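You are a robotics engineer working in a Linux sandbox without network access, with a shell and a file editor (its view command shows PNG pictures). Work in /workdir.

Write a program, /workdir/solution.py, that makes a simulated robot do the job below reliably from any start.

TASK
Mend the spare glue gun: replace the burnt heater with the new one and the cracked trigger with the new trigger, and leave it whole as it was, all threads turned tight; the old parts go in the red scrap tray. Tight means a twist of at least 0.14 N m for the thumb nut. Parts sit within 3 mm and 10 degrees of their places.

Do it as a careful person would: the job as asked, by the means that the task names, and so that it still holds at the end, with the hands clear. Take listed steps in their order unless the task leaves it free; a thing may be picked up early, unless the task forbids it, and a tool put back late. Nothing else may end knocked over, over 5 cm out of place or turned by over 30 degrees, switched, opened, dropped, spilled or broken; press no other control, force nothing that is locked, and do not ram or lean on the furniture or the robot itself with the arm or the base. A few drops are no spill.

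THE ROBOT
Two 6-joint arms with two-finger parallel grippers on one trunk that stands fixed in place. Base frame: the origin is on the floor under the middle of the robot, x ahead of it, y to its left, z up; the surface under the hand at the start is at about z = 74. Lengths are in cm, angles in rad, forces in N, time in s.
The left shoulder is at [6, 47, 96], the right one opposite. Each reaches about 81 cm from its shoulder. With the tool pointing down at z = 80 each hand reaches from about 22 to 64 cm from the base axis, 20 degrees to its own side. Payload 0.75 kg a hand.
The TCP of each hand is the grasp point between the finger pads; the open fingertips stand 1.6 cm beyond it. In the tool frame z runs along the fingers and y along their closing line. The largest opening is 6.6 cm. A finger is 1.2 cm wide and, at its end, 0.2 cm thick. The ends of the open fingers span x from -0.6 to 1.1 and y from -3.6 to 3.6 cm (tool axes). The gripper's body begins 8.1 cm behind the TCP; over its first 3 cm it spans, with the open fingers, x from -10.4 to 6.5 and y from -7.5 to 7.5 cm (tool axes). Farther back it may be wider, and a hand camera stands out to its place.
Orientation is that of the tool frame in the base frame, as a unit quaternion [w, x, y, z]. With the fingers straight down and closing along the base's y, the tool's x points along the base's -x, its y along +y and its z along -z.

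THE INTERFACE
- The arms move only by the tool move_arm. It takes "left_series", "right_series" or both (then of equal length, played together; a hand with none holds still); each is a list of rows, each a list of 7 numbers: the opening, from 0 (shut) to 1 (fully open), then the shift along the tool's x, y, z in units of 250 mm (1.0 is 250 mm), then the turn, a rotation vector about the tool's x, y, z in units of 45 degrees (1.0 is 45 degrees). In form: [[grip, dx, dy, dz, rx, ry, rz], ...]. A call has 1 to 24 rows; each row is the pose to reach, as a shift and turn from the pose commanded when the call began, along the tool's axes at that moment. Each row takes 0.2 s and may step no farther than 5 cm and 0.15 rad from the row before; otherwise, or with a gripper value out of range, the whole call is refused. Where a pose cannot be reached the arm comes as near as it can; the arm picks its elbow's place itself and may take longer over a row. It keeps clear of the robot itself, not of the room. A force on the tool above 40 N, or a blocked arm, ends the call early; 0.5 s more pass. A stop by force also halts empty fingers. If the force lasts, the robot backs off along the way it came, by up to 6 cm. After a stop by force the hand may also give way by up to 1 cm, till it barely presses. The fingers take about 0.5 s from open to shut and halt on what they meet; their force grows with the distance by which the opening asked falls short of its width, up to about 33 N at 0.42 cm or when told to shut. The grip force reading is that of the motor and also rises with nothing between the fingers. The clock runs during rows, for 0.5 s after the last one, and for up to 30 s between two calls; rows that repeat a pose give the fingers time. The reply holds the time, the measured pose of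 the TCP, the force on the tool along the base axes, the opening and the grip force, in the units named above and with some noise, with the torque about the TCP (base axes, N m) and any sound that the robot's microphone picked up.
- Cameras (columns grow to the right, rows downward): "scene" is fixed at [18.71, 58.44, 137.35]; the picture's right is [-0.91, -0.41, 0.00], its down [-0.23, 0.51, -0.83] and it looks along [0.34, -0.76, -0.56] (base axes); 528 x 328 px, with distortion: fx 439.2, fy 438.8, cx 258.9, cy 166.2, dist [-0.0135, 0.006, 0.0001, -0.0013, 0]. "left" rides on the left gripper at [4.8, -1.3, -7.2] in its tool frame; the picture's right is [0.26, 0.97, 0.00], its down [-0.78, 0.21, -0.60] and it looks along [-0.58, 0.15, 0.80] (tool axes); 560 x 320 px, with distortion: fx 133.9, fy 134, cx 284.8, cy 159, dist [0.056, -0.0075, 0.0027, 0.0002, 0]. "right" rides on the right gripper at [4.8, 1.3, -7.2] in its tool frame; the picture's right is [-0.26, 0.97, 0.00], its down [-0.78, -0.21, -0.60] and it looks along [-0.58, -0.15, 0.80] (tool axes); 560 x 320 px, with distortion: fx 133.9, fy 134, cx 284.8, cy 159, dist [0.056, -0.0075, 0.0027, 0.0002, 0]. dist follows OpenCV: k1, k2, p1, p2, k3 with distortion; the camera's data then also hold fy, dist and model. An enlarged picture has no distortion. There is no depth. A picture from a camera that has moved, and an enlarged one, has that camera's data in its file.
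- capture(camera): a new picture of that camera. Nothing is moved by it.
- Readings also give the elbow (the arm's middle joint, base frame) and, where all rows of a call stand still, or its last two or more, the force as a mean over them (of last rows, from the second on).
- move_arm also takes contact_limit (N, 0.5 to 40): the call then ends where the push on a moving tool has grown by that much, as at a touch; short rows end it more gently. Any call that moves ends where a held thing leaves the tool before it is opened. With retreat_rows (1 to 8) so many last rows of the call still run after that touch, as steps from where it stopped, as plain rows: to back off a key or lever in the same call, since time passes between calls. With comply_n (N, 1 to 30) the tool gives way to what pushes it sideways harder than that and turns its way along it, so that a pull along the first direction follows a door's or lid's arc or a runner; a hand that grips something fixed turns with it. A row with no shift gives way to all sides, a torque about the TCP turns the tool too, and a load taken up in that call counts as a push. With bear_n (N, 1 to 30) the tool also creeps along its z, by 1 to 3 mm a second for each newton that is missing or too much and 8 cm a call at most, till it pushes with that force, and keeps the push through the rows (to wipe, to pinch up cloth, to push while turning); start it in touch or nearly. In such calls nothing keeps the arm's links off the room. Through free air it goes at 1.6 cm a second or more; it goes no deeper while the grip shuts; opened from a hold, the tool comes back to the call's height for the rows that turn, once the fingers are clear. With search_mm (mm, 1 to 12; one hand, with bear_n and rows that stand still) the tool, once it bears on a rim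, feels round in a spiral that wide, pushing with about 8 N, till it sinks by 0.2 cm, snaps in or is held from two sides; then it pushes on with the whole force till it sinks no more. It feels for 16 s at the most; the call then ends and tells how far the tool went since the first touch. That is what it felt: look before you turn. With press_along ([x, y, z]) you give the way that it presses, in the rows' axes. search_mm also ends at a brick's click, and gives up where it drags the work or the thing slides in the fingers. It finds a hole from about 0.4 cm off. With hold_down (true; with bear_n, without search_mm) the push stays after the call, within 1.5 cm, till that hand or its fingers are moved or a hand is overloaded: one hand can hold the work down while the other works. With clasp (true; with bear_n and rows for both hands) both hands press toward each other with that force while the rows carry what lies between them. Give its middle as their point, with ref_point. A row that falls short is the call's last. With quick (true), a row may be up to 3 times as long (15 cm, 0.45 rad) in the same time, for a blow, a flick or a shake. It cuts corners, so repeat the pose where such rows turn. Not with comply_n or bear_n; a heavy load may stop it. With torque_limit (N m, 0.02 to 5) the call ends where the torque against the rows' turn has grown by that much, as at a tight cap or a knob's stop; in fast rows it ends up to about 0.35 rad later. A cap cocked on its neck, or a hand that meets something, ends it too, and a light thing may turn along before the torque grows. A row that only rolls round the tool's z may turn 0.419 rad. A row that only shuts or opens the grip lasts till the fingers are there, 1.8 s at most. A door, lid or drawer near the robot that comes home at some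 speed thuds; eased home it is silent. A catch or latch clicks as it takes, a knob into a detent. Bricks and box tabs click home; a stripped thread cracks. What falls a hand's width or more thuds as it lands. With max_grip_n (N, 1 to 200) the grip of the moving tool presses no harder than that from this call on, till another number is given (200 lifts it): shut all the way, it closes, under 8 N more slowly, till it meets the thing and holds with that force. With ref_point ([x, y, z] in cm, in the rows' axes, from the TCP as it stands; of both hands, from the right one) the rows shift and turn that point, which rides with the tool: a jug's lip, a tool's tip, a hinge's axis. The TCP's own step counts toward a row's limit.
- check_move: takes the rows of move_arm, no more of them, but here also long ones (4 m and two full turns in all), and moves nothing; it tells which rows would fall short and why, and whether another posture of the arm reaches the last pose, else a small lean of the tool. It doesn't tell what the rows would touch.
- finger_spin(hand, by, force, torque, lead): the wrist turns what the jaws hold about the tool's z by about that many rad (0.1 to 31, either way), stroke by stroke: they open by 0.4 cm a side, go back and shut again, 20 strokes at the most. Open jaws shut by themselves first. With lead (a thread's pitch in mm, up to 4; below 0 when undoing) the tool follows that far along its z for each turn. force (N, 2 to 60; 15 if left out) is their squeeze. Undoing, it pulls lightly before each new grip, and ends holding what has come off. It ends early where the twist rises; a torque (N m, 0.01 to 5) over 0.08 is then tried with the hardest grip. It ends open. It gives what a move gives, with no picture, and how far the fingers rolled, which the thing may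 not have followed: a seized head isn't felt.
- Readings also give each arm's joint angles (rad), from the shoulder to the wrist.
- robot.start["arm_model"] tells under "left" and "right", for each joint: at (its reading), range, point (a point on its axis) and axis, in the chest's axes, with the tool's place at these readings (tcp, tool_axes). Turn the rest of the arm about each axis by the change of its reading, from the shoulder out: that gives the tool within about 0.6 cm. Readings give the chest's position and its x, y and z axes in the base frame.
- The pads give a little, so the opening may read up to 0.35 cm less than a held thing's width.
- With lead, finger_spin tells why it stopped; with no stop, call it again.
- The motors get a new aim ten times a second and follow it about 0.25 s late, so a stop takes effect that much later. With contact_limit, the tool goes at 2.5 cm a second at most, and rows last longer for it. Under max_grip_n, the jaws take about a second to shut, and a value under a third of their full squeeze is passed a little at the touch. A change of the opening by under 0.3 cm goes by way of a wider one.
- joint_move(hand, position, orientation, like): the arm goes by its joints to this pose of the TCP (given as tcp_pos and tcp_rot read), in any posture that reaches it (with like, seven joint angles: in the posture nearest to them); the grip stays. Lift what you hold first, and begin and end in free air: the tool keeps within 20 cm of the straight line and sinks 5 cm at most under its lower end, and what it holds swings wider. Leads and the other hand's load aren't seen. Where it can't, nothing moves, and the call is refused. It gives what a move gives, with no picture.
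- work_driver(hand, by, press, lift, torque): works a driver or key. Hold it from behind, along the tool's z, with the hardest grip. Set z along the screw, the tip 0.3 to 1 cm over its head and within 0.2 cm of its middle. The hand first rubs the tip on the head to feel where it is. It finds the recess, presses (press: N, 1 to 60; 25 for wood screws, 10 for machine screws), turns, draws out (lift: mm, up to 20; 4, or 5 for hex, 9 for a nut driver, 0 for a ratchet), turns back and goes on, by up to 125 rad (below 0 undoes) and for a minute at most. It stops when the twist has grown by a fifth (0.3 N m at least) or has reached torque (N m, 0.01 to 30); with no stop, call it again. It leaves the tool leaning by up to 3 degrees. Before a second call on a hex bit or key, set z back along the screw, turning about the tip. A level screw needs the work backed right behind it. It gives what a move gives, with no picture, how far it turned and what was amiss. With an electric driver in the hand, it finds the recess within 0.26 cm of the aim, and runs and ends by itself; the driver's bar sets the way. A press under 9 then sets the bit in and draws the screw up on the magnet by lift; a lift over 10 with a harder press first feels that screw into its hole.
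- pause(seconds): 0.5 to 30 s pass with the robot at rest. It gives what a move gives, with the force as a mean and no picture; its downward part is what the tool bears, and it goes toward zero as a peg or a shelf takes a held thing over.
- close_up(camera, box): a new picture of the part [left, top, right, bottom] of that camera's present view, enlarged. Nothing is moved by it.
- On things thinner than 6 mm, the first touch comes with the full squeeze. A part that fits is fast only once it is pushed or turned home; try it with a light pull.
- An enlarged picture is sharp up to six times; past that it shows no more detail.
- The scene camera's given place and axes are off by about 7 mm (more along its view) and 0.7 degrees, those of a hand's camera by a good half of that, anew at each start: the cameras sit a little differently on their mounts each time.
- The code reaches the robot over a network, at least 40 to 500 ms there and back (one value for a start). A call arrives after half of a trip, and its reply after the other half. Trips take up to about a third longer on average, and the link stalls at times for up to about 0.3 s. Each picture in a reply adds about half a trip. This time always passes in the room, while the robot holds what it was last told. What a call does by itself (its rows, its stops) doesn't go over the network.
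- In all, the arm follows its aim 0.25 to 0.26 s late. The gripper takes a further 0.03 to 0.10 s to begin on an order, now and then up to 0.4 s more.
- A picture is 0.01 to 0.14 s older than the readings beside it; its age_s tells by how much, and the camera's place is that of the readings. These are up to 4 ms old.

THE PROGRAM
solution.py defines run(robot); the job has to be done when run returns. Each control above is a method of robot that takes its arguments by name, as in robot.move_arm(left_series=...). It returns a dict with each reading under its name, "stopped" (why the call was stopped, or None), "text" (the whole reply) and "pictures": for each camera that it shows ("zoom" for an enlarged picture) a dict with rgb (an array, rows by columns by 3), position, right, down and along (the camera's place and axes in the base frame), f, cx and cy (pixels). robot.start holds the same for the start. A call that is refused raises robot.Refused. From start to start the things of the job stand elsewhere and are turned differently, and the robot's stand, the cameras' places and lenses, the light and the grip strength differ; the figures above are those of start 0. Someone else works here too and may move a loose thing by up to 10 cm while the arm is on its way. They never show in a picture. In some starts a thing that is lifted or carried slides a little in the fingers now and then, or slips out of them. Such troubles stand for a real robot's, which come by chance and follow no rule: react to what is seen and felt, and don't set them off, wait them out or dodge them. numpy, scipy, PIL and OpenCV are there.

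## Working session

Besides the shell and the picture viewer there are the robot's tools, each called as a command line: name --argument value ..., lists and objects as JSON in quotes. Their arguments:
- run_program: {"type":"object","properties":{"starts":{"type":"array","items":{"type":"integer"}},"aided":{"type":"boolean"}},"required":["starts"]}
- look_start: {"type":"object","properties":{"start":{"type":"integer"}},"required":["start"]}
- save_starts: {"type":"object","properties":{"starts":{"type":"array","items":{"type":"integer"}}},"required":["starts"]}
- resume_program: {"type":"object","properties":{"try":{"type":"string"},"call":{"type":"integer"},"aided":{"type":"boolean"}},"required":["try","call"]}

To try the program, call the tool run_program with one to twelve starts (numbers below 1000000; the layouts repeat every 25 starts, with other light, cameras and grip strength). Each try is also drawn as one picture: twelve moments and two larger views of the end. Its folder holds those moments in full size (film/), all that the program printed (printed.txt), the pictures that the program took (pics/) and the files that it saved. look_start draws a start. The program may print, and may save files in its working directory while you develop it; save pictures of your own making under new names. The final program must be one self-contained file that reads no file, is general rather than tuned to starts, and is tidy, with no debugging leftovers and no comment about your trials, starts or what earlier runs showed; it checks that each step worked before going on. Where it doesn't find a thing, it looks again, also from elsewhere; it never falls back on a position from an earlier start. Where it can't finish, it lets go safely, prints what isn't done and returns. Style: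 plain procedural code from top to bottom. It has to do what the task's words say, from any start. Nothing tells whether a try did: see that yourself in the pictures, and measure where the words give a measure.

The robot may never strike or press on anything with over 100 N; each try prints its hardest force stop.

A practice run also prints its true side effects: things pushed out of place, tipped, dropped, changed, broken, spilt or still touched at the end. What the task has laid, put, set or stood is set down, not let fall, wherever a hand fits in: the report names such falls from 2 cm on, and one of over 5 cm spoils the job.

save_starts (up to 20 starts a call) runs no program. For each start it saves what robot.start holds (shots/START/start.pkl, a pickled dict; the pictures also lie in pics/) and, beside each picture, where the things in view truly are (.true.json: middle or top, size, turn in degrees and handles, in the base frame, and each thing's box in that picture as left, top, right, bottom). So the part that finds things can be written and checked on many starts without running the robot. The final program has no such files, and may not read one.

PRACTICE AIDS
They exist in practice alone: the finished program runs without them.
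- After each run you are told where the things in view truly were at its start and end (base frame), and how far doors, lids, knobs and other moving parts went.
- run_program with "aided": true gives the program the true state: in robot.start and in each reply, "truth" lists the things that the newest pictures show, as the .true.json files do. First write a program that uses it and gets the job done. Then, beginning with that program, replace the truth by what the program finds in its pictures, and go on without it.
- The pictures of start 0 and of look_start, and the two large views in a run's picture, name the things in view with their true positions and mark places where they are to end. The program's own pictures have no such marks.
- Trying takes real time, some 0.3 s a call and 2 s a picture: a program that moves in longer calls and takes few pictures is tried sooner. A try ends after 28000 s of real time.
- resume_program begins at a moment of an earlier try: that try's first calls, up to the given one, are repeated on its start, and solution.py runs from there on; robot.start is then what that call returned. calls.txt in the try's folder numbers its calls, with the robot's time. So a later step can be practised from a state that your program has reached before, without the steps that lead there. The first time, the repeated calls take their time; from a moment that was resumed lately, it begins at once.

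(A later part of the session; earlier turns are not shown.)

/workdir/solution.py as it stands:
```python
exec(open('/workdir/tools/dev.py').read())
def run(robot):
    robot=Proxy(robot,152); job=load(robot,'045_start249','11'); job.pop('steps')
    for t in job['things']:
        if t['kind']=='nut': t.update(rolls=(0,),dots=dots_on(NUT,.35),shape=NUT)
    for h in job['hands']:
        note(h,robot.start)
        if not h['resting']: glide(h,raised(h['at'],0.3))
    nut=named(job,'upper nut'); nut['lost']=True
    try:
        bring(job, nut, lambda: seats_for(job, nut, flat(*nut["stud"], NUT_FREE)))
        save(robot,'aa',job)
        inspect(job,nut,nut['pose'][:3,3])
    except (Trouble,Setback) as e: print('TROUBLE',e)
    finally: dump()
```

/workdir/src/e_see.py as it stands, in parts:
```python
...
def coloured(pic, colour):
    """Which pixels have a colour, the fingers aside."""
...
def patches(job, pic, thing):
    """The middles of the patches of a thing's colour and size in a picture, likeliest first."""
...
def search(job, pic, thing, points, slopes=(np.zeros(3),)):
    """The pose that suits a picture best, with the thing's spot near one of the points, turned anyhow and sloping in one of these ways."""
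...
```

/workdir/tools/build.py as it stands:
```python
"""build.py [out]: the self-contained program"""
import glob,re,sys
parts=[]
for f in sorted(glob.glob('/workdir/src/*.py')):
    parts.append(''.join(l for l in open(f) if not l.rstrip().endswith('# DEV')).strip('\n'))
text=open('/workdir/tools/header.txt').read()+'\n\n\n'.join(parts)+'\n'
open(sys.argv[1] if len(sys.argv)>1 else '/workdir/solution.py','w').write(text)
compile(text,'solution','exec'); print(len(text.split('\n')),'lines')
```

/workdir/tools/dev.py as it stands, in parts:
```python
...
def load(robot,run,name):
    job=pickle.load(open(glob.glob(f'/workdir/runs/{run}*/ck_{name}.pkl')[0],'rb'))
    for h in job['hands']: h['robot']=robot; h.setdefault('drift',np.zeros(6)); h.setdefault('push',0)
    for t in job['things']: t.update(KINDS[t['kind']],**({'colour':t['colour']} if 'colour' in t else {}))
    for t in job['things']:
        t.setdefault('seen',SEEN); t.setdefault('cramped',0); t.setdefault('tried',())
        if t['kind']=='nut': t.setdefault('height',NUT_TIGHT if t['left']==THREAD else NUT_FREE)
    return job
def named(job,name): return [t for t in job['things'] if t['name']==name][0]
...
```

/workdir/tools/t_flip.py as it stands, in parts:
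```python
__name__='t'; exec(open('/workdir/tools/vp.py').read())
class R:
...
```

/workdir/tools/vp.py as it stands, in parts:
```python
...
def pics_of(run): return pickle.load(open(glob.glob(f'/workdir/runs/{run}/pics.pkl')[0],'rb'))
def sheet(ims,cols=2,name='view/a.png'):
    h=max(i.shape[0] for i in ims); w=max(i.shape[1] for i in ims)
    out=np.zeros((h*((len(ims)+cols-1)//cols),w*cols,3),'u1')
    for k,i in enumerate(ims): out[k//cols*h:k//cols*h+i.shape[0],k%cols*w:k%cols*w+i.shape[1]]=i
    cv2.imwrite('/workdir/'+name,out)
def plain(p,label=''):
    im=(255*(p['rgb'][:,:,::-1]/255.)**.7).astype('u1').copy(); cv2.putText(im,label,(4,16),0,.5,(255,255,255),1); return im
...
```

View /workdir/runs/046_start249/film.png

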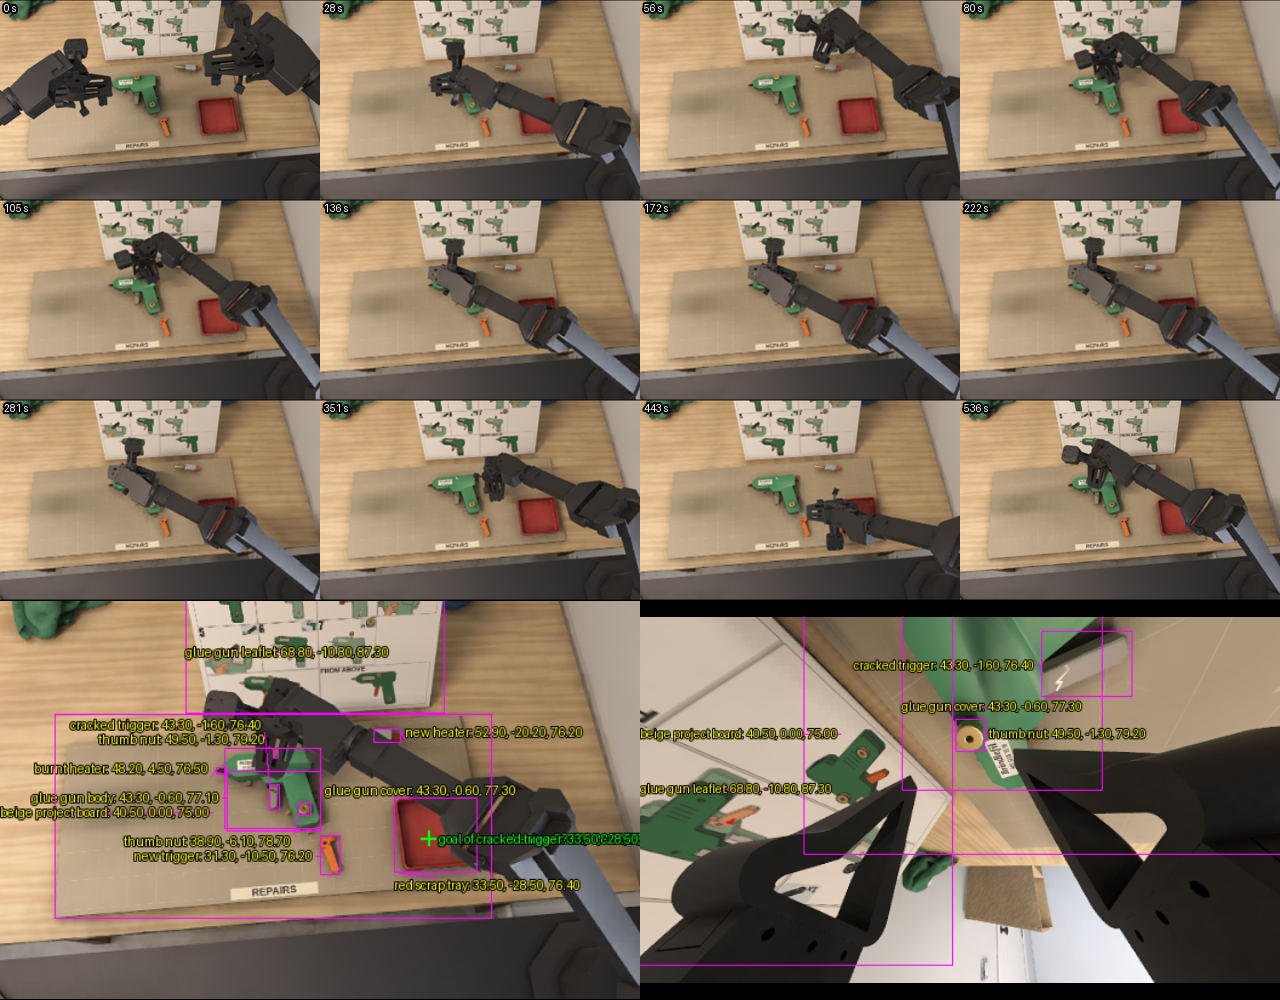

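```bash
cd /workdir && python3 tools/build.py sol_v3.py && printf "exec(open('/workdir/tools/dev.py').read())\nrun=full\n" > solution.py && cp -r src src_bak_1525
```

```text
1916 lines
```

run_program --starts '[252,253,257,260,261]'

```text
start 252: the program ran to its end; ended at 1088 s after 744 calls; force stops 0; side effects: none; picture: runs/047_start252/film.png
truly, at the start (base frame, cm): new heater middle [52.5, -28.1, 76.2], turned 6.0 degrees; new trigger middle [49.5, -35.3, 76.2], turned -58.0 degrees; glue gun cover middle [43.2, -0.7, 77.3], turned -90.0 degrees; thumb nut middle [49.4, -1.5, 78.7], turned -90.0 degrees; thumb nut middle [38.8, -6.2, 78.7], turned -90.0 degrees; burnt heater middle [48.2, 4.4, 76.5], turned -90.0 degrees; cracked trigger middle [43.2, -1.6, 76.4], turned -90.0 degrees; red scrap tray top [36.0, -18.8, 75.6], turned 157.0 degrees; beige project board middle [40.5, 0.0, 75.0], turned -90.0 degrees; glue gun body middle [43.2, -0.8, 77.1], turned -90.0 degrees; red scrap tray middle [36.0, -18.8, 76.4], turned -23.0 degrees; glue gun leaflet middle [71.2, -6.6, 87.3], turned -89.0 degrees
truly, at the end (base frame, cm): new heater middle [48.3, 4.3, 76.5], turned -91.0 degrees; new trigger middle [43.2, -1.7, 76.4], turned -89.0 degrees; glue gun cover middle [43.3, -0.7, 77.3], turned -91.0 degrees; thumb nut middle [49.4, -1.6, 78.7], turned -41.0 degrees; thumb nut middle [38.7, -6.1, 78.7], turned 103.0 degrees; burnt heater middle [39.7, -19.4, 76.6], turned 67.0 degrees; cracked trigger middle [32.5, -16.4, 76.6], turned -173.0 degrees; red scrap tray top [36.0, -18.8, 75.6], turned 157.0 degrees; red scrap tray middle [36.0, -18.8, 76.4], turned -23.0 degrees
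03 -0.04] 1.96 6.5 989.2
   left 1570 1496
   gun [43.44 -1.19 75.19] rv[ -0.    0.  -92.1] 0.99
   nut [38.79 -6.47 78.49] 3.3 0.69
   stroke [ 0.1  -0.04] [ 0.07 -0.04] 1.77 0.4 998.2
   left 1275 1218
   gun [43.4  -1.23 75.19] rv[ -0.    0.  -92.1] 0.99
   nut [38.75 -6.51 78.42] 3.228 0.68
   stroke [ 0.07 -0.09] [ 0.09 -0.08] 1.88 -0.2 1007.0
   left 980 894
   gun [43.39 -1.21 75.18] rv[  0.   0. -92.] 0.99
   nut [38.76 -6.51 78.34] 3.158 0.69
   stroke [ 0.01 -0.05] [ 0.09 -0.08] 1.9 0.1 1016.1
   left 685 577
   gun [43.38 -1.21 75.16] rv[  0.    0.  -91.7] 0.99
   nut [38.77 -6.52 78.26] 3.094 0.66
   stroke [0.11 0.08] [0.07 0.07] 1.76 0.6 1025.2
   left 390 288
   gun [43.36 -1.14 75.18] rv[ -0.   -0.  -91.7] 0.67
   nut [38.75 -6.46 78.18] 2.996 0.68
   stroke [ 0.11 -0.14] [ 0.06 -0.04] 1.87 2.0 1033.0
   left 285 41
   gun [43.43 -1.14 75.2 ] rv[ -0.   -0.  -91.6] 0.72
   nut [38.83 -6.46 78.13] 2.924 0.74
   stroke [0.04 0.2 ] [0.13 0.17] 1.79 8.0 1042.2
   step 41 0.05 1.79 [0.11 0.04] -1.3
   step 28 0.02 1.79 [0.09 0.04] -2.8
   step 15 0.0 1.79 [0.08 0.03] -1.4
   step 2 0.0 1.79 [0.07 0.05] -0.2
   step -11 0.01 1.79 [0.09 0.03] 3.5
   step -24 0.03 1.79 [ 0.06 -0.  ] 2.5
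   step -37 0.05 1.79 [ 0.06 -0.  ] 2.6
   step -50 0.06 1.79 [ 0.06 -0.  ] 2.5
   step -60 0.01 1.79 [ 0.06 -0.  ] 2.5
   twist 0.05 1051.0
   gun [43.44 -1.12 75.21] rv[ -0.   -0.  -91.4] 0.7
   nut [38.86 -6.45 78.1 ] 2.881 0.8
   stroke [0.07 0.13] [0.07 0.14] 1.87 7.9 1058.0
   step 41 0.01 1.87 [ 0.06 -0.01] -0.8
   step 28 0.02 1.87 [ 0.04 -0.01] -2.0
   step 15 -0.02 1.87 [ 0.06 -0.01] -3.0
   step 2 0.03 1.87 [ 0.06 -0.01] -0.1
   step -11 0.03 1.87 [ 0.07 -0.05] 1.8
   step -24 0.02 1.87 [ 0.09 -0.06] 3.1
   step -37 0.02 1.87 [ 0.11 -0.04] 2.2
   step -50 0.01 1.87 [ 0.09 -0.05] 2.8
   step -60 0.0 1.87 [ 0.08 -0.05] 2.0
   twist 0.03 1066.8
   gun [43.42 -1.16 75.21] rv[ -0.   -0.  -91.8] 0.69
   nut [38.8  -6.47 78.07] 2.862 0.78
   stroke [0.06 0.06] [0.08 0.05] 1.9 8.4 1073.8
   step 41 0.12 1.9 [0.08 0.02] -2.0
   step 35 0.08 1.9 [0.07 0.01] -2.9
   step 22 0.05 1.84 [0.05 0.01] -2.8
   step 9 0.11 1.8 [ 0.   -0.01] 0.3
   step -4 0.22 1.8 [ 0.01 -0.01] 0.5
   step -10 0.23 1.8 [0.01 0.01] -0.5
   step -16 0.26 1.8 [0.02 0.01] 2.2
   step -22 0.32 1.78 [0.01 0.  ] 2.8
   twist 0.26 1081.3
   gun [43.42 -1.16 75.19] rv[  0.  -0. -92.] 0.72
   nut [38.79 -6.45 78.16] 2.972 0.62
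## checkpoint 00 at call 742, t=1084.3
   next:   
The glue gun is mended.

start 253: the program ran to its end; ended at 1095 s after 704 calls; force stops 0; side effects: none; picture: runs/047_start253/film.png
truly, at the start (base frame, cm): new heater middle [31.4, -11.2, 76.2], turned 89.0 degrees; new trigger middle [53.2, -18.2, 76.2], turned 135.0 degrees; glue gun cover middle [43.2, -0.7, 77.3], turned -90.0 degrees; thumb nut middle [49.4, -1.5, 78.7], turned -90.0 degrees; thumb nut middle [38.8, -6.2, 78.7], turned -90.0 degrees; burnt heater middle [48.2, 4.4, 76.5], turned -90.0 degrees; cracked trigger middle [43.2, -1.6, 76.4], turned -90.0 degrees; red scrap tray top [33.5, -28.5, 75.6], turned 90.0 degrees; red scrap tray middle [33.5, -28.5, 76.4], turned -90.0 degrees; beige project board middle [40.5, 0.0, 75.0], turned -90.0 degrees; glue gun body middle [43.2, -0.8, 77.1], turned -90.0 degrees; glue gun leaflet middle [71.9, 3.8, 87.3], turned -82.0 degrees
truly, at the end (base frame, cm): new heater middle [48.3, 4.3, 76.5], turned -91.0 degrees; new trigger middle [43.2, -1.6, 76.4], turned -89.0 degrees; glue gun cover middle [43.3, -0.7, 77.3], turned -91.0 degrees; thumb nut middle [49.4, -1.5, 78.7], turned 92.0 degrees; thumb nut middle [38.7, -6.1, 78.7], turned 123.0 degrees; burnt heater middle [34.2, -24.9, 76.6], turned 0.0 degrees; cracked trigger middle [35.7, -31.8, 76.6], turned -91.0 degrees; red scrap tray top [33.5, -28.5, 75.6], turned 90.0 degrees; red scrap tray middle [33.5, -28.5, 76.4], turned -90.0 degrees
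0.11] [0.13 0.05] 1.94 5.8 1002.0
   left 1275 1373
   gun [41.99  0.3  75.18] rv[  0.   -0.  -90.2] 0.98
   nut [37.52 -5.14 78.48] 3.294 0.61
   stroke [0.16 0.01] [0.15 0.02] 1.74 -0.5 1010.3
   left 980 1113
   gun [41.98  0.25 75.2 ] rv[ -0.   -0.  -90.6] 0.99
   nut [37.47 -5.15 78.43] 3.23 0.63
   stroke [0.18 0.12] [0.23 0.08] 1.82 -0.1 1018.9
   left 685 826
   gun [41.96  0.24 75.2 ] rv[  0.   -0.  -90.5] 0.99
   nut [37.47 -5.17 78.37] 3.169 0.62
   stroke [ 0.12 -0.09] [ 0.07 -0.06] 1.91 0.9 1028.0
   left 390 549
   gun [41.98  0.32 75.2 ] rv[  0.    0.  -90.4] 0.59
   nut [37.48 -5.1  78.24] 3.047 0.64
   stroke [0.08 0.1 ] [0.12 0.09] 1.77 3.5 1035.7
   left 285 190
   gun [41.92  0.29 75.19] rv[  0.   -0.  -90.5] 0.64
   nut [37.42 -5.13 78.19] 2.995 0.75
   stroke [0.06 0.16] [0.06 0.14] 1.87 5.6 1043.6
   step 41 0.05 1.87 [ 0.05 -0.  ] -1.2
   step 28 -0.03 1.87 [ 0.02 -0.01] -2.1
   step 15 0.01 1.87 [ 0.03 -0.  ] -2.6
   step 2 0.01 1.87 [ 0.04 -0.03] -2.9
   step -11 0.02 1.87 [ 0.08 -0.02] 0.8
   step -24 0.01 1.87 [ 0.09 -0.05] 0.9
   step -37 0.02 1.87 [0.15 0.22] -2.3
   step -50 0.02 1.87 [ 0.07 -0.05] 0.7
   step -60 0.04 1.87 [ 0.09 -0.05] 0.8
   twist 0.04 1052.6
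   gun [41.95  0.28 75.19] rv[  0.   -0.  -90.6] 0.61
   nut [37.44 -5.13 78.15] 2.958 0.75
   stroke [0.05 0.01] [ 0.1  -0.03] 1.85 5.8 1060.6
   step 41 0.02 1.85 [ 0.09 -0.01] -1.0
   step 28 0.0 1.83 [ 0.07 -0.01] -2.7
   step 15 -0.02 1.82 [ 0.04 -0.01] -2.6
   step 2 0.02 1.78 [0.09 0.  ] 0.5
   step -11 0.02 1.78 [ 0.07 -0.03] 2.5
   step -24 0.03 1.78 [ 0.05 -0.03] 1.8
   step -37 0.04 1.78 [ 0.05 -0.03] 0.8
   step -50 0.01 1.78 [ 0.04 -0.06] 0.9
   step -60 0.03 1.78 [ 0.03 -0.06] 0.6
   twist 0.03 1069.8
   gun [41.94  0.3  75.17] rv[  0.    0.  -90.6] 0.61
   nut [37.44 -5.1  78.1 ] 2.928 0.73
   stroke [ 0.08 -0.05] [0.1  0.04] 1.86 6.5 1077.3
   step 41 0.03 1.86 [0.06 0.01] -3.4
   step 28 0.03 1.86 [0.04 0.01] -2.3
   step 15 0.11 1.86 [ 0.05 -0.  ] -2.6
   step 2 0.15 1.86 [ 0.06 -0.02] -2.3
   step -4 0.26 1.87 [0.07 0.01] -2.5
   step -10 0.19 1.89 [ 0.01 -0.02] -0.4
   step -16 0.14 1.89 [ 0.05 -0.03] 1.8
   step -22 0.08 1.88 [ 0.03 -0.02] 2.2
   step -35 0.17 1.79 [ 0.15 -0.04] 2.0
   step -41 0.23 1.79 [ 0.1  -0.04] -3.3
   step -47 0.29 1.79 [ 0.09 -0.01] 0.5
   twist 0.26 1087.8
   gun [41.96  0.26 75.18] rv[ -0.    0.1 -90.6] 0.68
   nut [37.46 -5.15 78.16] 2.974 0.63
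## checkpoint 00 at call 702, t=1091.0
   next:   
The glue gun is mended.

start 257: the program ran to its end; ended at 138 s after 65 calls; force stops 0; side effects: none; picture: runs/047_start257/film.png
truly, at the start (base frame, cm): new heater middle [51.9, -22.7, 76.2], turned 51.0 degrees; new trigger middle [36.7, -14.9, 76.2], turned -34.0 degrees; glue gun cover middle [43.2, -0.7, 77.3], turned -90.0 degrees; thumb nut middle [49.4, -1.5, 78.7], turned -90.0 degrees; thumb nut middle [38.8, -6.2, 78.7], turned -90.0 degrees; burnt heater middle [48.2, 4.4, 76.5], turned -90.0 degrees; cracked trigger middle [43.2, -1.6, 76.4], turned -90.0 degrees; red scrap tray top [33.5, -28.5, 75.6], turned 90.0 degrees; red scrap tray middle [33.5, -28.5, 76.4], turned -90.0 degrees; beige project board middle [40.5, 0.0, 75.0], turned -90.0 degrees; glue gun body middle [43.2, -0.8, 77.1], turned -90.0 degrees; glue gun leaflet middle [70.9, 4.5, 87.3], turned -82.0 degrees
truly, at the end (base frame, cm): new heater middle [47.9, -13.6, 76.2], turned 54.0 degrees; new trigger middle [36.7, -14.9, 76.2], turned -34.0 degrees; glue gun cover middle [43.2, -0.7, 77.3], turned -90.0 degrees; thumb nut middle [49.4, -1.5, 78.7], turned -90.0 degrees; thumb nut middle [38.8, -6.2, 78.7], turned -90.0 degrees; burnt heater middle [48.2, 4.4, 76.5], turned -90.0 degrees; cracked trigger middle [43.2, -1.6, 76.4], turned -90.0 degrees; red scrap tray top [33.5, -28.5, 75.6], turned 90.0 degrees; red scrap tray middle [33.5, -28.5, 76.4], turned -90.0 degrees
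   inspect glue gun [43.26 -1.01 75.93] rv[  1.   -0.6 -89.4] 1 0.85
   trued [42.54 -0.55 75.22] rv[ -0.   -0.  -90.3] 0.03 6
   inspect scrap tray [ 32.79 -28.21  75.17] rv[ 0.1  0.6 89.4] 1 0.84
## checkpoint 14 at call 26, t=52.3
   next: find new heater 
   trued [42.42 -0.8  75.11] rv[ -0.   -0.  -90.2] 0.024 6
Stopped: the new heater isn't to be seen.
Not done: find the new heater, find the new trigger, take off the upper nut, take off the lower nut, take off the cover, take off the link, scrap the burnt heater, scrap the cracked trigger, put in the new heater, put in the new trigger, put back the link, put back the cover, do up the upper nut, do up the lower nut

start 260: the program ran to its end; ended at 1151 s after 698 calls; force stops 0; side effects: none; picture: runs/047_start260/film.png
truly, at the start (base frame, cm): new heater middle [52.4, -20.0, 76.2], turned 34.0 degrees; new trigger middle [31.5, -13.7, 76.2], turned -100.0 degrees; glue gun cover middle [43.2, -0.7, 77.3], turned -90.0 degrees; thumb nut middle [49.4, -1.5, 78.7], turned -90.0 degrees; thumb nut middle [38.8, -6.2, 78.7], turned -90.0 degrees; cracked trigger middle [43.2, -1.6, 76.4], turned -90.0 degrees; red scrap tray top [33.5, -28.5, 75.6], turned 90.0 degrees; red scrap tray middle [33.5, -28.5, 76.4], turned -90.0 degrees; beige project board middle [40.5, 0.0, 75.0], turned -90.0 degrees; glue gun body middle [43.2, -0.8, 77.1], turned -90.0 degrees; glue gun leaflet middle [72.3, -0.8, 87.3], turned -91.0 degrees
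truly, at the end (base frame, cm): new trigger middle [43.2, -1.5, 76.4], turned -93.0 degrees; glue gun cover middle [43.2, -0.7, 77.3], turned -91.0 degrees; thumb nut middle [49.4, -1.6, 78.7], turned -40.0 degrees; thumb nut middle [38.7, -6.1, 78.7], turned 96.0 degrees; burnt heater middle [34.2, -24.8, 76.6], turned 0.0 degrees; cracked trigger middle [35.7, -31.8, 76.6], turned -90.0 degrees; red scrap tray top [33.5, -28.5, 75.6], turned 90.0 degrees; red scrap tray middle [33.5, -28.5, 76.4], turned -90.0 degrees
70 1240
   gun [42.11  0.41 75.17] rv[  0.    0.  -90.8] 0.98
   nut [37.58 -4.98 78.44] 3.276 0.64
   stroke [ 0.18 -0.18] [ 0.05 -0.23] 1.86 -0.4 1054.2
   left 1275 931
   gun [42.08  0.38 75.17] rv[  0.   -0.  -90.5] 0.98
   nut [37.59 -5.03 78.39] 3.22 0.66
   stroke [ 0.16 -0.14] [ 0.11 -0.12] 1.78 -1.5 1063.1
   left 980 676
   gun [42.09  0.37 75.16] rv[  0.    0.  -90.1] 0.98
   nut [37.63 -5.07 78.3 ] 3.143 0.66
   stroke [ 0.15 -0.05] [ 0.06 -0.04] 1.88 -0.6 1072.0
   left 685 330
   gun [42.06  0.3  75.18] rv[ -0.  -0. -90.] 0.98
   nut [37.61 -5.14 78.26] 3.079 0.66
   stroke [ 0.11 -0.02] [ 0.11 -0.01] 1.87 0.2 1080.9
   left 390 43
   gun [42.06  0.39 75.18] rv[  0.1  -0.  -90.2] 0.67
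   nut [37.58 -5.05 78.16] 2.982 0.7
   stroke [ 0.06 -0.09] [ 0.08 -0.1 ] 1.81 1.0 1088.3
   left 285 -203
   gun [42.01  0.39 75.17] rv[  0.1  -0.  -90. ] 0.7
   nut [37.55 -5.06 78.13] 2.96 0.73
   stroke [0.08 0.15] [0.07 0.17] 1.92 6.3 1096.8
   step 41 0.01 1.92 [0.06 0.03] -3.6
   step 28 0.02 1.92 [0.08 0.03] -2.7
   step 15 0.01 1.92 [0.1  0.03] -3.5
   step 2 -0.02 1.92 [0.1  0.02] -0.4
   step -11 0.06 1.92 [0.11 0.  ] -0.4
   step -24 0.03 1.92 [ 0.14 -0.01] 2.7
   step -37 0.03 1.92 [ 0.13 -0.01] 0.6
   step -50 -0.02 1.92 [ 0.11 -0.01] 1.3
   step -60 0.01 1.92 [ 0.1  -0.02] 0.6
   twist 0.03 1106.8
   gun [42.03  0.34 75.16] rv[  0.1   0.  -90. ] 0.7
   nut [37.58 -5.12 78.07] 2.912 0.7
   stroke [0.18 0.2 ] [0.28 0.21] 1.78 7.2 1114.6
   step 41 0.03 1.77 [0.28 0.05] -4.2
   step 28 -0.01 1.77 [0.28 0.07] -4.3
   step 15 -0.01 1.77 [0.26 0.12] -5.3
   step 2 -0.01 1.77 [0.3  0.13] -0.5
   step -11 0.0 1.77 [0.3  0.11] 1.2
   step -24 0.0 1.77 [0.29 0.08] 0.7
   step -37 0.04 1.77 [0.3  0.09] -0.2
   step -50 0.02 1.77 [0.36 0.05] 0.5
   step -60 0.02 1.77 [0.35 0.06] 0.8
   twist 0.03 1124.6
   gun [42.01  0.32 75.18] rv[  0.   -0.  -89.8] 0.71
   nut [37.58 -5.14 78.08] 2.9 0.72
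   stroke [0.08 0.09] [0.1 0. ] 1.86 5.5 1133.2
   step 41 0.06 1.86 [0.1  0.01] -4.6
   step 28 0.1 1.86 [0.11 0.01] -5.2
   step 15 0.18 1.86 [0.1  0.01] -5.1
   step 9 0.2 1.89 [0.09 0.03] -0.1
   step 3 0.16 1.87 [0.05 0.  ] -0.3
   step -3 0.12 1.88 [0.06 0.01] 0.3
   step -9 0.01 1.85 [0.07 0.01] 0.1
   step -22 0.24 1.76 [ 0.2  -0.01] 4.1
   step -28 0.25 1.76 [ 0.22 -0.02] 4.1
   twist 0.24 1142.8
   gun [42.08  0.41 75.19] rv[  0.1  -0.  -90.7] 0.68
   nut [37.56 -4.99 78.18] 3.003 0.63
## checkpoint 00 at call 696, t=1146.5
   next:   
The glue gun is mended.

start 261: the program ran to its end; ended at 980 s after 693 calls; force stops 0; side effects: none; picture: runs/047_start261/film.png
truly, at the start (base frame, cm): new heater middle [43.4, -11.5, 76.2], turned 80.0 degrees; new trigger middle [48.1, -36.4, 75.0], turned 6.0 degrees; glue gun cover middle [33.2, -5.7, 77.3], turned -90.0 degrees; thumb nut middle [39.4, -6.5, 78.7], turned -90.0 degrees; thumb nut middle [28.8, -11.2, 78.7], turned -90.0 degrees; burnt heater middle [38.2, -0.6, 76.5], turned -90.0 degrees; cracked trigger middle [33.2, -6.6, 76.4], turned -90.0 degrees; red scrap tray top [33.2, -29.4, 75.6], turned -14.0 degrees; glue gun body middle [33.2, -5.8, 77.1], turned -90.0 degrees; beige project board middle [30.5, -5.0, 75.0], turned -90.0 degrees; red scrap tray middle [33.2, -29.4, 76.4], turned 166.0 degrees; glue gun leaflet middle [59.8, 4.8, 87.3], turned -91.0 degrees
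truly, at the end (base frame, cm): new heater middle [38.3, -0.6, 76.5], turned -91.0 degrees; new trigger middle [33.2, -6.6, 76.4], turned -92.0 degrees; glue gun cover middle [33.3, -5.7, 77.3], turned -91.0 degrees; thumb nut middle [39.4, -6.5, 78.7], turned 102.0 degrees; thumb nut middle [28.7, -11.1, 78.7], turned 72.0 degrees; burnt heater middle [33.4, -25.6, 76.6], turned 165.0 degrees; cracked trigger middle [36.8, -31.6, 76.6], turned 14.0 degrees; red scrap tray top [33.3, -29.3, 75.6], turned -14.0 degrees; red scrap tray middle [33.3, -29.3, 76.4], turned 166.0 degrees; glue gun body middle [33.3, -5.7, 77.1], turned -91.0 degrees
3.7 856.9
   left 1570 1579
   gun [31.56 -4.01 75.12] rv[  0.   -0.  -90.5] 0.96
   nut [27.07 -9.42 78.49] 3.37 0.6
   stroke [0.13 0.17] [ 0.11 -0.16] 1.83 2.0 869.2
   left 1275 1253
   gun [31.53 -4.1  75.12] rv[  0.    0.  -89.6] 0.97
   nut [27.12 -9.58 78.43] 3.303 0.59
   stroke [ 0.05 -0.15] [ 0.08 -0.29] 1.87 -0.1 880.0
   left 980 951
   gun [31.53 -4.07 75.13] rv[  0.   -0.  -89.8] 0.95
   nut [27.1  -9.53 78.36] 3.238 0.57
   stroke [0.06 0.23] [0.12 0.32] 1.78 1.0 891.8
   left 685 659
   gun [31.53 -4.03 75.11] rv[  0.    0.  -90.1] 0.95
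   nut [27.07 -9.47 78.29] 3.182 0.57
   stroke [ 0.16 -0.32] [ 0.12 -0.31] 1.85 0.2 903.9
   left 390 407
   gun [31.49 -4.01 75.09] rv[  0.   -0.  -89.7] 0.69
   nut [27.06 -9.48 78.07] 2.976 0.67
   stroke [0.19 0.35] [0.13 0.36] 1.88 3.6 913.4
   left 285 -329
   gun [31.46 -3.92 75.08] rv[  0.    0.  -90.1] 0.72
   nut [27.01 -9.37 78.01] 2.94 0.7
   stroke [0.11 0.14] [0.05 0.13] 1.77 7.1 921.6
   step 41 0.0 1.77 [ 0.05 -0.  ] -3.4
   step 28 0.0 1.77 [ 0.04 -0.02] -2.8
   step 15 0.0 1.78 [ 0.1  -0.04] 2.4
   step 2 -0.01 1.78 [ 0.11 -0.01] -4.1
   step -11 0.02 1.78 [ 0.19 -0.03] 7.3
   step -24 -0.02 1.78 [ 0.17 -0.05] 5.3
   step -37 0.01 1.78 [0.23 0.02] -2.4
   step -50 0.08 1.78 [ 0.15 -0.06] 5.5
   step -60 0.02 1.78 [ 0.17 -0.07] 6.7
   twist 0.02 931.8
   gun [31.52 -3.94 75.12] rv[  0.    0.  -90.1] 0.68
   nut [27.06 -9.39 78.02] 2.901 0.69
   stroke [0.06 0.03] [0.04 0.  ] 1.89 10.5 941.8
   step 41 0.02 1.89 [ 0.04 -0.02] 1.3
   step 28 -0.01 1.89 [ 0.04 -0.02] -1.1
   step 15 0.0 1.89 [ 0.02 -0.02] 0.7
   step 2 0.02 1.89 [ 0.06 -0.03] 2.3
   step -11 0.02 1.89 [ 0.05 -0.02] 2.7
   step -24 0.01 1.89 [ 0.07 -0.05] 12.9
   step -37 0.01 1.89 [ 0.08 -0.06] 2.7
   step -50 0.02 1.89 [ 0.08 -0.07] 11.1
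   step -60 0.01 1.89 [ 0.09 -0.08] 11.8
   twist 0.02 952.0
   gun [31.5  -4.04 75.16] rv[  0.1   0.  -89.2] 0.67
   nut [27.12 -9.56 77.98] 2.831 0.7
   stroke [ 0.14 -0.1 ] [ 0.06 -0.07] 1.87 7.9 962.6
   step 41 0.03 1.82 [ 0.11 -0.02] -2.2
   step 28 0.08 1.8 [ 0.09 -0.03] -3.3
   step 15 0.14 1.79 [ 0.1  -0.03] -1.5
   step 9 0.2 1.79 [ 0.09 -0.01] 1.4
   step 3 0.15 1.79 [ 0.11 -0.01] 1.2
   step -3 0.21 1.79 [ 0.12 -0.02] 0.1
   step -9 0.31 1.8 [ 0.12 -0.02] -0.2
   step -15 0.33 1.8 [0.12 0.01] -1.3
   twist 0.31 971.2
   gun [31.54 -3.98 75.16] rv[ -0.   -0.  -90.2] 0.7
   nut [27.07 -9.41 78.06] 2.907 0.53
## checkpoint 00 at call 691, t=975.0
   next:   
The glue gun is mended.
```

```bash
cd /workdir && for s in 252 253 260 261; do echo == $s; grep -n "Again\|Stopped\|twist 0.[2-9]\|STOP" runs/047_start$s/printed.txt; done; ls runs/047_start257 runs/047_start257/pics | head -60
```

```text
== 252
343:   twist 0.26 912.2
431:   twist 0.26 1081.3
== 253
203:Again: the link isn't where it was
343:   twist 0.27 925.6
434:   twist 0.26 1087.8
== 260
348:   twist 0.26 990.4
431:   twist 0.24 1142.8
== 261
146:Again: the fingers don't get round the new trigger
277:   twist 0.25 767.9
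365:   twist 0.31 971.2
runs/047_start257:
calls.txt
ck_14.pkl
film
film.png
log.pkl
pics
pics.pkl
printed.txt
solution.py
times.txt

runs/047_start257/pics:
000_left.json
000_left.png
000_right.json
000_right.png
000_scene.json
000_scene.png
004_zoom.json
004_zoom.png
006_zoom.json
006_zoom.png
009_zoom.json
009_zoom.png
011_zoom.json
011_zoom.png
012_zoom.json
012_zoom.png
015_zoom.json
015_zoom.png
017_zoom.json
017_zoom.png
020_zoom.json
020_zoom.png
022_zoom.json
022_zoom.png
025_zoom.json
025_zoom.png
028_zoom.json
028_zoom.png
030_zoom.json
030_zoom.png
033_zoom.json
033_zoom.png
035_zoom.json
035_zoom.png
038_zoom.json
038_zoom.png
041_zoom.json
041_zoom.png
043_zoom.json
043_zoom.png
046_zoom.json
046_zoom.png
048_zoom.json
048_zoom.png
051_zoom.json
051_zoom.png
055_zoom.json
```

View /workdir/runs/047_start257/film.png

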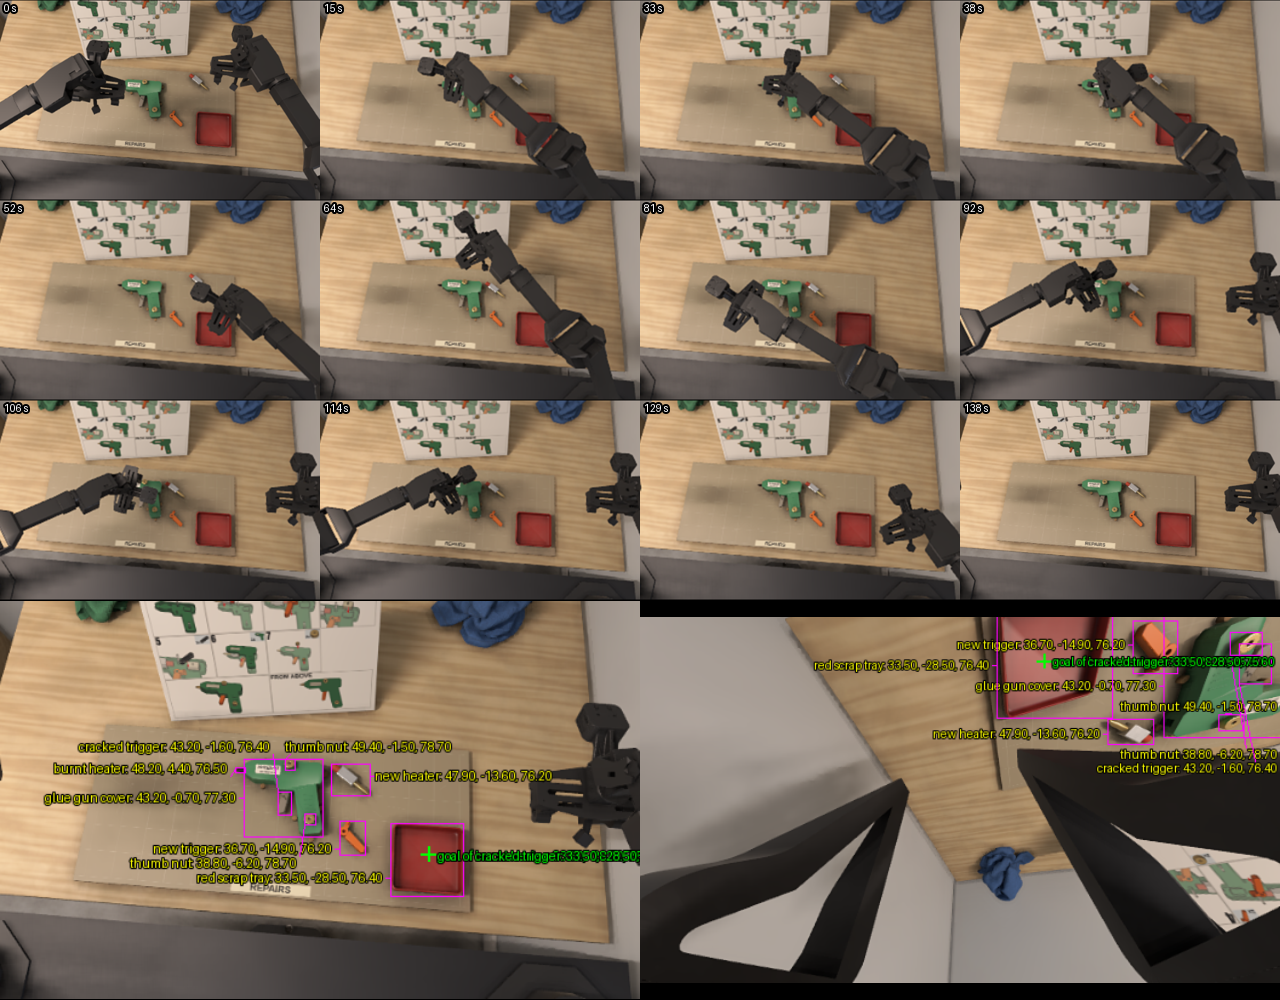

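```bash
cd /workdir && cat tools/vp.py && cat src/b_fit.py
```

```text
"""view logged pictures: vp.py run i j k ..."""
import sys
exec(open('/workdir/tools/dev.py').read())
def pics_of(run): return pickle.load(open(glob.glob(f'/workdir/runs/{run}/pics.pkl')[0],'rb'))
def sheet(ims,cols=2,name='view/a.png'):
    h=max(i.shape[0] for i in ims); w=max(i.shape[1] for i in ims)
    out=np.zeros((h*((len(ims)+cols-1)//cols),w*cols,3),'u1')
    for k,i in enumerate(ims): out[k//cols*h:k//cols*h+i.shape[0],k%cols*w:k%cols*w+i.shape[1]]=i
    cv2.imwrite('/workdir/'+name,out)
def plain(p,label=''):
    im=(255*(p['rgb'][:,:,::-1]/255.)**.7).astype('u1').copy(); cv2.putText(im,label,(4,16),0,.5,(255,255,255),1); return im
if __name__=='__main__':
    P=pics_of(sys.argv[1])
    if len(sys.argv)==2:
        for k,p in enumerate(P): print(k,p['hand'],p['tool'][:3,3].round(1),p['opening'],round(p['f']))
    else: sheet([plain(P[int(k)],k) for k in sys.argv[2:]],2 if len(sys.argv)<7 else 3)
# ---------------------------------------------------------------- fitting shapes to pictures

def pixels(pic, points):
    """Where points, given in the camera's axes, lie in a picture."""
    depth = np.maximum(points[..., 2], 0.05)
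    x, y = points[..., 0] / depth, points[..., 1] / depth
    if "dist" in pic:
        k1, k2, p1, p2, k3 = pic["dist"]
        r = np.minimum(x * x + y * y, 6.0)
        s = 1 + k1 * r + k2 * r * r + k3 * r ** 3
        x, y = x * s + 2 * p1 * x * y + p2 * (r + 2 * x * x), y * s + p1 * (r + 2 * y * y) + 2 * p2 * x * y
    return np.stack([pic["f"] * x + pic["cx"], pic.get("fy", pic["f"]) * y + pic["cy"]], -1)


def in_picture(pic, uv, margin=3):
    h, w = pic["rgb"].shape[:2]
    return (uv[..., 0] > margin) & (uv[..., 0] < w - 1 - margin) & (uv[..., 1] > margin) & (uv[..., 1] < h - 1 - margin)


def sample(image, uv):
    uv = uv.astype(np.float32)
    return cv2.remap(image, uv[..., 0], uv[..., 1], cv2.INTER_LINEAR, borderMode=cv2.BORDER_REPLICATE)


def tones(pic):
    """The picture as lightness, red against green, and yellow against blue."""
    if "tones" not in pic:
        rgb = cv2.GaussianBlur(pic["rgb"].astype(np.float32), (0, 0), 0.7)
        r, g, b = np.moveaxis(np.sqrt(rgb / 255 + 0.02), 2, 0)
        pic["tones"] = np.dstack([(r + g + b) / 3, 1.5 * (r - g), 0.5 * (r + g) - b])
    return pic["tones"]


def slopes(pic, stride):
    """How the tones change to the right and downward over so many pixels."""
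    if ("slopes", stride) not in pic:
        smooth = cv2.GaussianBlur(tones(pic), (0, 0), 0.45 * stride)
        pic["slopes", stride] = [cv2.Sobel(smooth, cv2.CV_32F, *d) * (0.3 * stride) for d in ((1, 0), (0, 1))]
    return pic["slopes", stride]


def hidden(points, tris, slack=0.04):
    """Which points (camera's axes) lie behind one of the triangles."""
    a, b, c = tris[:, 0], tris[:, 1], tris[:, 2]
    normal = unit(np.cross(b - a, c - a))
    offset = (normal * a).sum(1)
    front = offset < -1e-6
    a, b, c, normal, offset = a[front], b[front], c[front], normal[front], offset[front]
    rays = points.astype(np.float32)
    covered = rays @ normal.T.astype(np.float32) < (offset - slack).astype(np.float32)
    for p, q in ((a, b), (b, c), (c, a)):
        covered &= rays @ unit(np.cross(q, p)).T.astype(np.float32) >= 0
    return covered.any(1)


def edge_samples(pic, shape, M, blockers=(), spacing=5.0):
    """The visible edge points of a shape at pose M (camera's axes), as edge numbers and shares of their lengths."""
    e = moved(shape, M)["edges"]
    middle = (e[:, :3] + e[:, 3:6]) / 2
    f1, f2 = -(e[:, 6:9] * unit(middle)).sum(1), -(e[:, 9:12] * unit(middle)).sum(1)
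    shows = np.where(e[:, 12] > 0, np.maximum(f1, f2) > 0.02, f1 * f2 < 0) & (np.minimum(e[:, 2], e[:, 5]) > 0.5)
    length = np.minimum(norm(pixels(pic, e[:, :3]) - pixels(pic, e[:, 3:6]), axis=1), 1500) * shows
    count = np.diff(np.r_[0, np.round(np.cumsum(length) / spacing)]).astype(int)
    index = np.repeat(np.arange(len(e)), count)
    share = (np.arange(len(index)) - np.repeat(np.cumsum(count) - count, count) + 0.5) / count[index]
    points = e[index, :3] + share[:, None] * (e[index, 3:6] - e[index, :3])
    seen = in_picture(pic, pixels(pic, points))
    index, share, points = index[seen], share[seen], points[seen]
    outward = unit(e[index, 6:9] + e[index, 9:12])
    seen = ~hidden(points + 0.015 * outward, np.vstack([apply(M, shape["tris"]), *blockers]))
    return index[seen], share[seen]


def edge_points(shape, index, share):
    e = shape["edges"][index]
    return e[:, :3] + share[:, None] * (e[:, 3:6] - e[:, :3]), unit(e[:, 3:6] - e[:, :3])


def edge_normals(pic, M, points, along):
    uv = pixels(pic, apply(M, points))
    tangent = unit(pixels(pic, apply(M, points + 0.01 * along)) - uv)
    return uv, tangent[:, ::-1] * [-1, 1]


def edge_strength(pic, uv, normal, reach):
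    """How sharply the picture changes across each edge point, at half-pixel steps to either side."""
    steps = np.arange(-2 * reach - 4, 2 * reach + 5) / 2
    line = uv[:, None] + steps[None, :, None] * normal[:, None]
    tangent = normal[:, None, ::-1] * [1, -1]
    profile = sum(sample(tones(pic), line + k * tangent) for k in (-2, -1, 0, 1, 2)) / 5
    slope = profile[:, 4:] - profile[:, :-4]
    return norm(slope, axis=2) * in_picture(pic, line[:, 2:-2], 1), steps[2:-2]


def edge_peaks(pic, uv, normal, reach, most=4):
    """The places and weights of the strongest picture edges across each edge point."""
    strength, steps = edge_strength(pic, uv, normal, reach)
    before, here, after = strength[:, :-2], strength[:, 1:-1], strength[:, 2:]
    peak = np.where((here > before) & (here >= after) & (before > 0) & (after > 0), here, 0)
    place = steps[1:-1] + 0.25 * (before - after) / np.minimum(before - 2 * here + after, -1e-9)
    best = np.argsort(-peak, 1)[:, :most]
    peak, place = np.take_along_axis(peak, best, 1), np.take_along_axis(place, best, 1)
    weight = np.clip((peak - 0.008) / 0.04, 0, 1)
    return np.where(weight > 0, place, 99.0), weight


def nearest_peak(place, weight, shift, width):
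    """For edge points that have shifted: the miss to the likeliest peak, and its robust weight."""
    miss = place - shift[:, None]
    vote = weight * np.exp(-0.5 * (miss / width) ** 2)
    best = vote.argmax(1)
    rows = np.arange(len(best))
    return miss[rows, best], vote[rows, best]


def nudged(M, x):
    return M @ pose(x[:3], rot(x[3:]))


def slid(pic, M, points, along, span, turn):
    """The level shift and turn of the frame M (camera's axes) that lays the edge points best on picture edges, and how well."""
    centre = points.mean(0)
    scale = pic["f"] / max(apply(M, centre)[2], 1.0)
    stride = max(round(span * scale / 9), 2)
    gx, gy = slopes(pic, stride)
    step = stride / scale
    grid = np.arange(-int(span / step), int(span / step) + 1) * step
    shifts = np.array([(x, y) for x in grid for y in grid])
    size = np.percentile(norm(points - centre, axis=1), 90)
    count = int(min(np.radians(turn) * size / step, 12))
    best = (np.eye(4), -1)
    for angle in np.arange(-count, count + 1) * np.radians(turn) / max(count, 1):
        turned = about(centre, rot([0, 0, angle]))
        uv, normal = edge_normals(pic, M, apply(turned, points), along @ turned[:3, :3].T)
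        dx, dy = [(pixels(pic, apply(M @ pose(d) @ turned, points)) - uv) * 10 for d in ((0.1, 0, 0), (0, 0.1, 0))]
        at = uv + shifts[:, :1, None] * dx + shifts[:, 1:, None] * dy
        normal = normal.astype(np.float32)
        across = norm(sample(gx, at) * normal[:, :1] + sample(gy, at) * normal[:, 1:], axis=2)
        score = (across / (across + 0.08) * in_picture(pic, at)).mean(1) * (1 - 0.08 * (shifts ** 2).sum(1) / span ** 2)
        if score.max() > best[1]:
            best = (pose((*shifts[score.argmax()], 0)) @ turned, score.max())
    return best


def rough_fit(pic, shape, M, span, turn, blockers, most=250):
    """The best pose within a level shift of span (cm) and turn (degrees) of M, and how well it suits."""
    V = inv(pic["pose"])
    points, along = edge_points(shape, *edge_samples(pic, shape, V @ M, blockers))
    if len(points) < 12:
        return M, 0.0
    every = len(points) // most + 1
    shift, score = slid(pic, V, apply(M, points[::every]), along[::every] @ M[:3, :3].T, span, turn)
    return shift @ M, score


def blockers_in(pic, others):
    return [pic["fingers"]] + [apply(inv(pic["pose"]) @ M, shape["tris"]) for shape, M in others]


def fit(pics, shape, guess, spread, span=0.0, turn=0.0, others=(), reach=9):
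    """The pose of a shape that suits the pictures best, and how well (0 to 1).

    spread: how far the guess may be off along and about its own axes (cm, degrees).
    span, turn: the range of a first level search. others: (shape, pose) pairs that may hide it."""
    sigma = np.r_[spread[:3], np.radians(spread[3:])]
    views, blockers = [inv(pic["pose"]) for pic in pics], [blockers_in(pic, others) for pic in pics]
    if span:
        guess = rough_fit(pics[0], shape, guess, span, turn, blockers[0])[0]
    M = guess
    for stage, (reach, width) in enumerate(((reach, 0.4 * reach), (5, 2.0), (3, 1.2), (3, 0.9))):
        if stage in (0, 2):
            seen = [edge_points(shape, *edge_samples(pic, shape, V @ M, b, 4.0)) for pic, V, b in zip(pics, views, blockers)]
            if sum(len(points) for points, _ in seen) < 12:
                return guess, 0.0
        rows = []
        for pic, V, (points, along) in zip(pics, views, seen):
            if len(points):
                uv, normal = edge_normals(pic, V @ M, points, along)
                rates = [((pixels(pic, apply(V @ nudged(M, d), points)) - uv) * normal).sum(1) for d in np.eye(6) * 1e-5]
                rows.append((np.array(rates).T * 1e5, *edge_peaks(pic, uv, normal, reach)))
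        J, place, weight = [np.vstack(column) for column in zip(*rows)]
        back = inv(M) @ guess
        back, x = np.r_[back[:3, 3], rotvec(back)], np.zeros(6)
        for k in range(8):
            miss, vote = nearest_peak(place, weight, J @ x, width * (1.6 if k < 3 else 1))
            trust = vote / (4 * width ** 2)
            x += np.linalg.solve(J.T @ (J * trust[:, None]) + np.diag(sigma ** -2), J.T @ (trust * miss) + (back - x) / sigma ** 2)
        M = nudged(M, x)
    return M, float(vote.mean())
```

```bash
cd /workdir && cat > /tmp/t257.py <<'EOF'
__name__='t'; exec(open('/workdir/tools/vp.py').read())
P=pics_of('047_start257')
class R: pass
job=load(R(),'047_start257','14')
h=named(job,'new heater')
ims=[]
for k,p in enumerate(P):
    pts=patches(job,p,h)
    print(k,p['n'],p['hand'],p['tool'][:3,3].round(1),[(q.round(1).tolist(),round(search(job,p,h,[q])[1],2)) for q in pts])
    if p['tool'][2,3]>90: 
        im=plain(p,str(k)); m=coloured(p,'red'); im[m>0]=(255,0,255); ims.append(im)
sheet(ims[:12],3)
EOF
python3 /tmp/t257.py
```

```text
0 3 right [43.1 -2.3 94. ] []
1 5 right [46.8 -1.4 90.8] [([54.0, -20.0, 76.4], np.float64(0.5))]
2 7 right [43.7  0.8 91. ] []
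3 9 right [40.9 -4.2 90.9] []
4 10 right [40.9 -4.2 90.9] [([54.3, -18.5, 76.4], np.float64(0.39))]
5 12 right [40.9 -4.1 91. ] []
6 14 right [43.4 -0.9 87.2] []
7 16 right [43.3 -1.1 86.9] []
8 18 right [40.9 -4.1 90.7] []
9 20 right [40.8 -4.2 85.7] []
10 22 right [ 39.8 -25.2  94.6] []
11 24 right [ 37.  -26.2  91.5] [([36.6, -13.2, 76.4], np.float64(0.27))]
12 26 right [ 34.6 -26.9  91.5] []
13 28 right [ 55.9 -23.2  94.1] [([53.7, -19.3, 76.4], np.float64(0.93))]
14 30 right [ 55.7 -18.1  84.4] []
15 32 right [52.8 -4.4 94.4] []
16 34 right [31.  -6.4 94.4] [([49.2, -10.2, 76.4], np.float64(0.27))]
17 36 right [ 46.  -41.7  94.5] [([38.9, -30.9, 76.4], np.float64(0.41))]
18 38 right [ 40.9 -30.   84.4] []
19 40 right [33.6 10.  93.8] []
20 43 left [39.2  3.1 90.1] [([49.8, -10.7, 76.4], np.float64(0.7))]
21 44 left [39.2  3.1 90.1] []
22 46 left [39.6  3.2 90.2] []
23 48 left [42.1 -0.  86.4] [([50.3, -10.3, 76.4], np.float64(0.23))]
24 50 left [42.2  0.1 86.4] [([50.2, -11.2, 76.4], np.float64(0.2))]
25 52 left [39.6  3.3 90.3] [([50.5, -10.5, 76.4], np.float64(0.84))]
26 54 left [39.8  3.1 85.2] [([47.8, -7.8, 79.3], np.float64(0.23))]
27 56 left [53.7 15.6 95. ] []
28 59 right [ 63.7 -37.8  94.1] []
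29 61 right [ 29.9 -37.5  94.3] []
30 64 left [41.6 31.2 94. ] []
```

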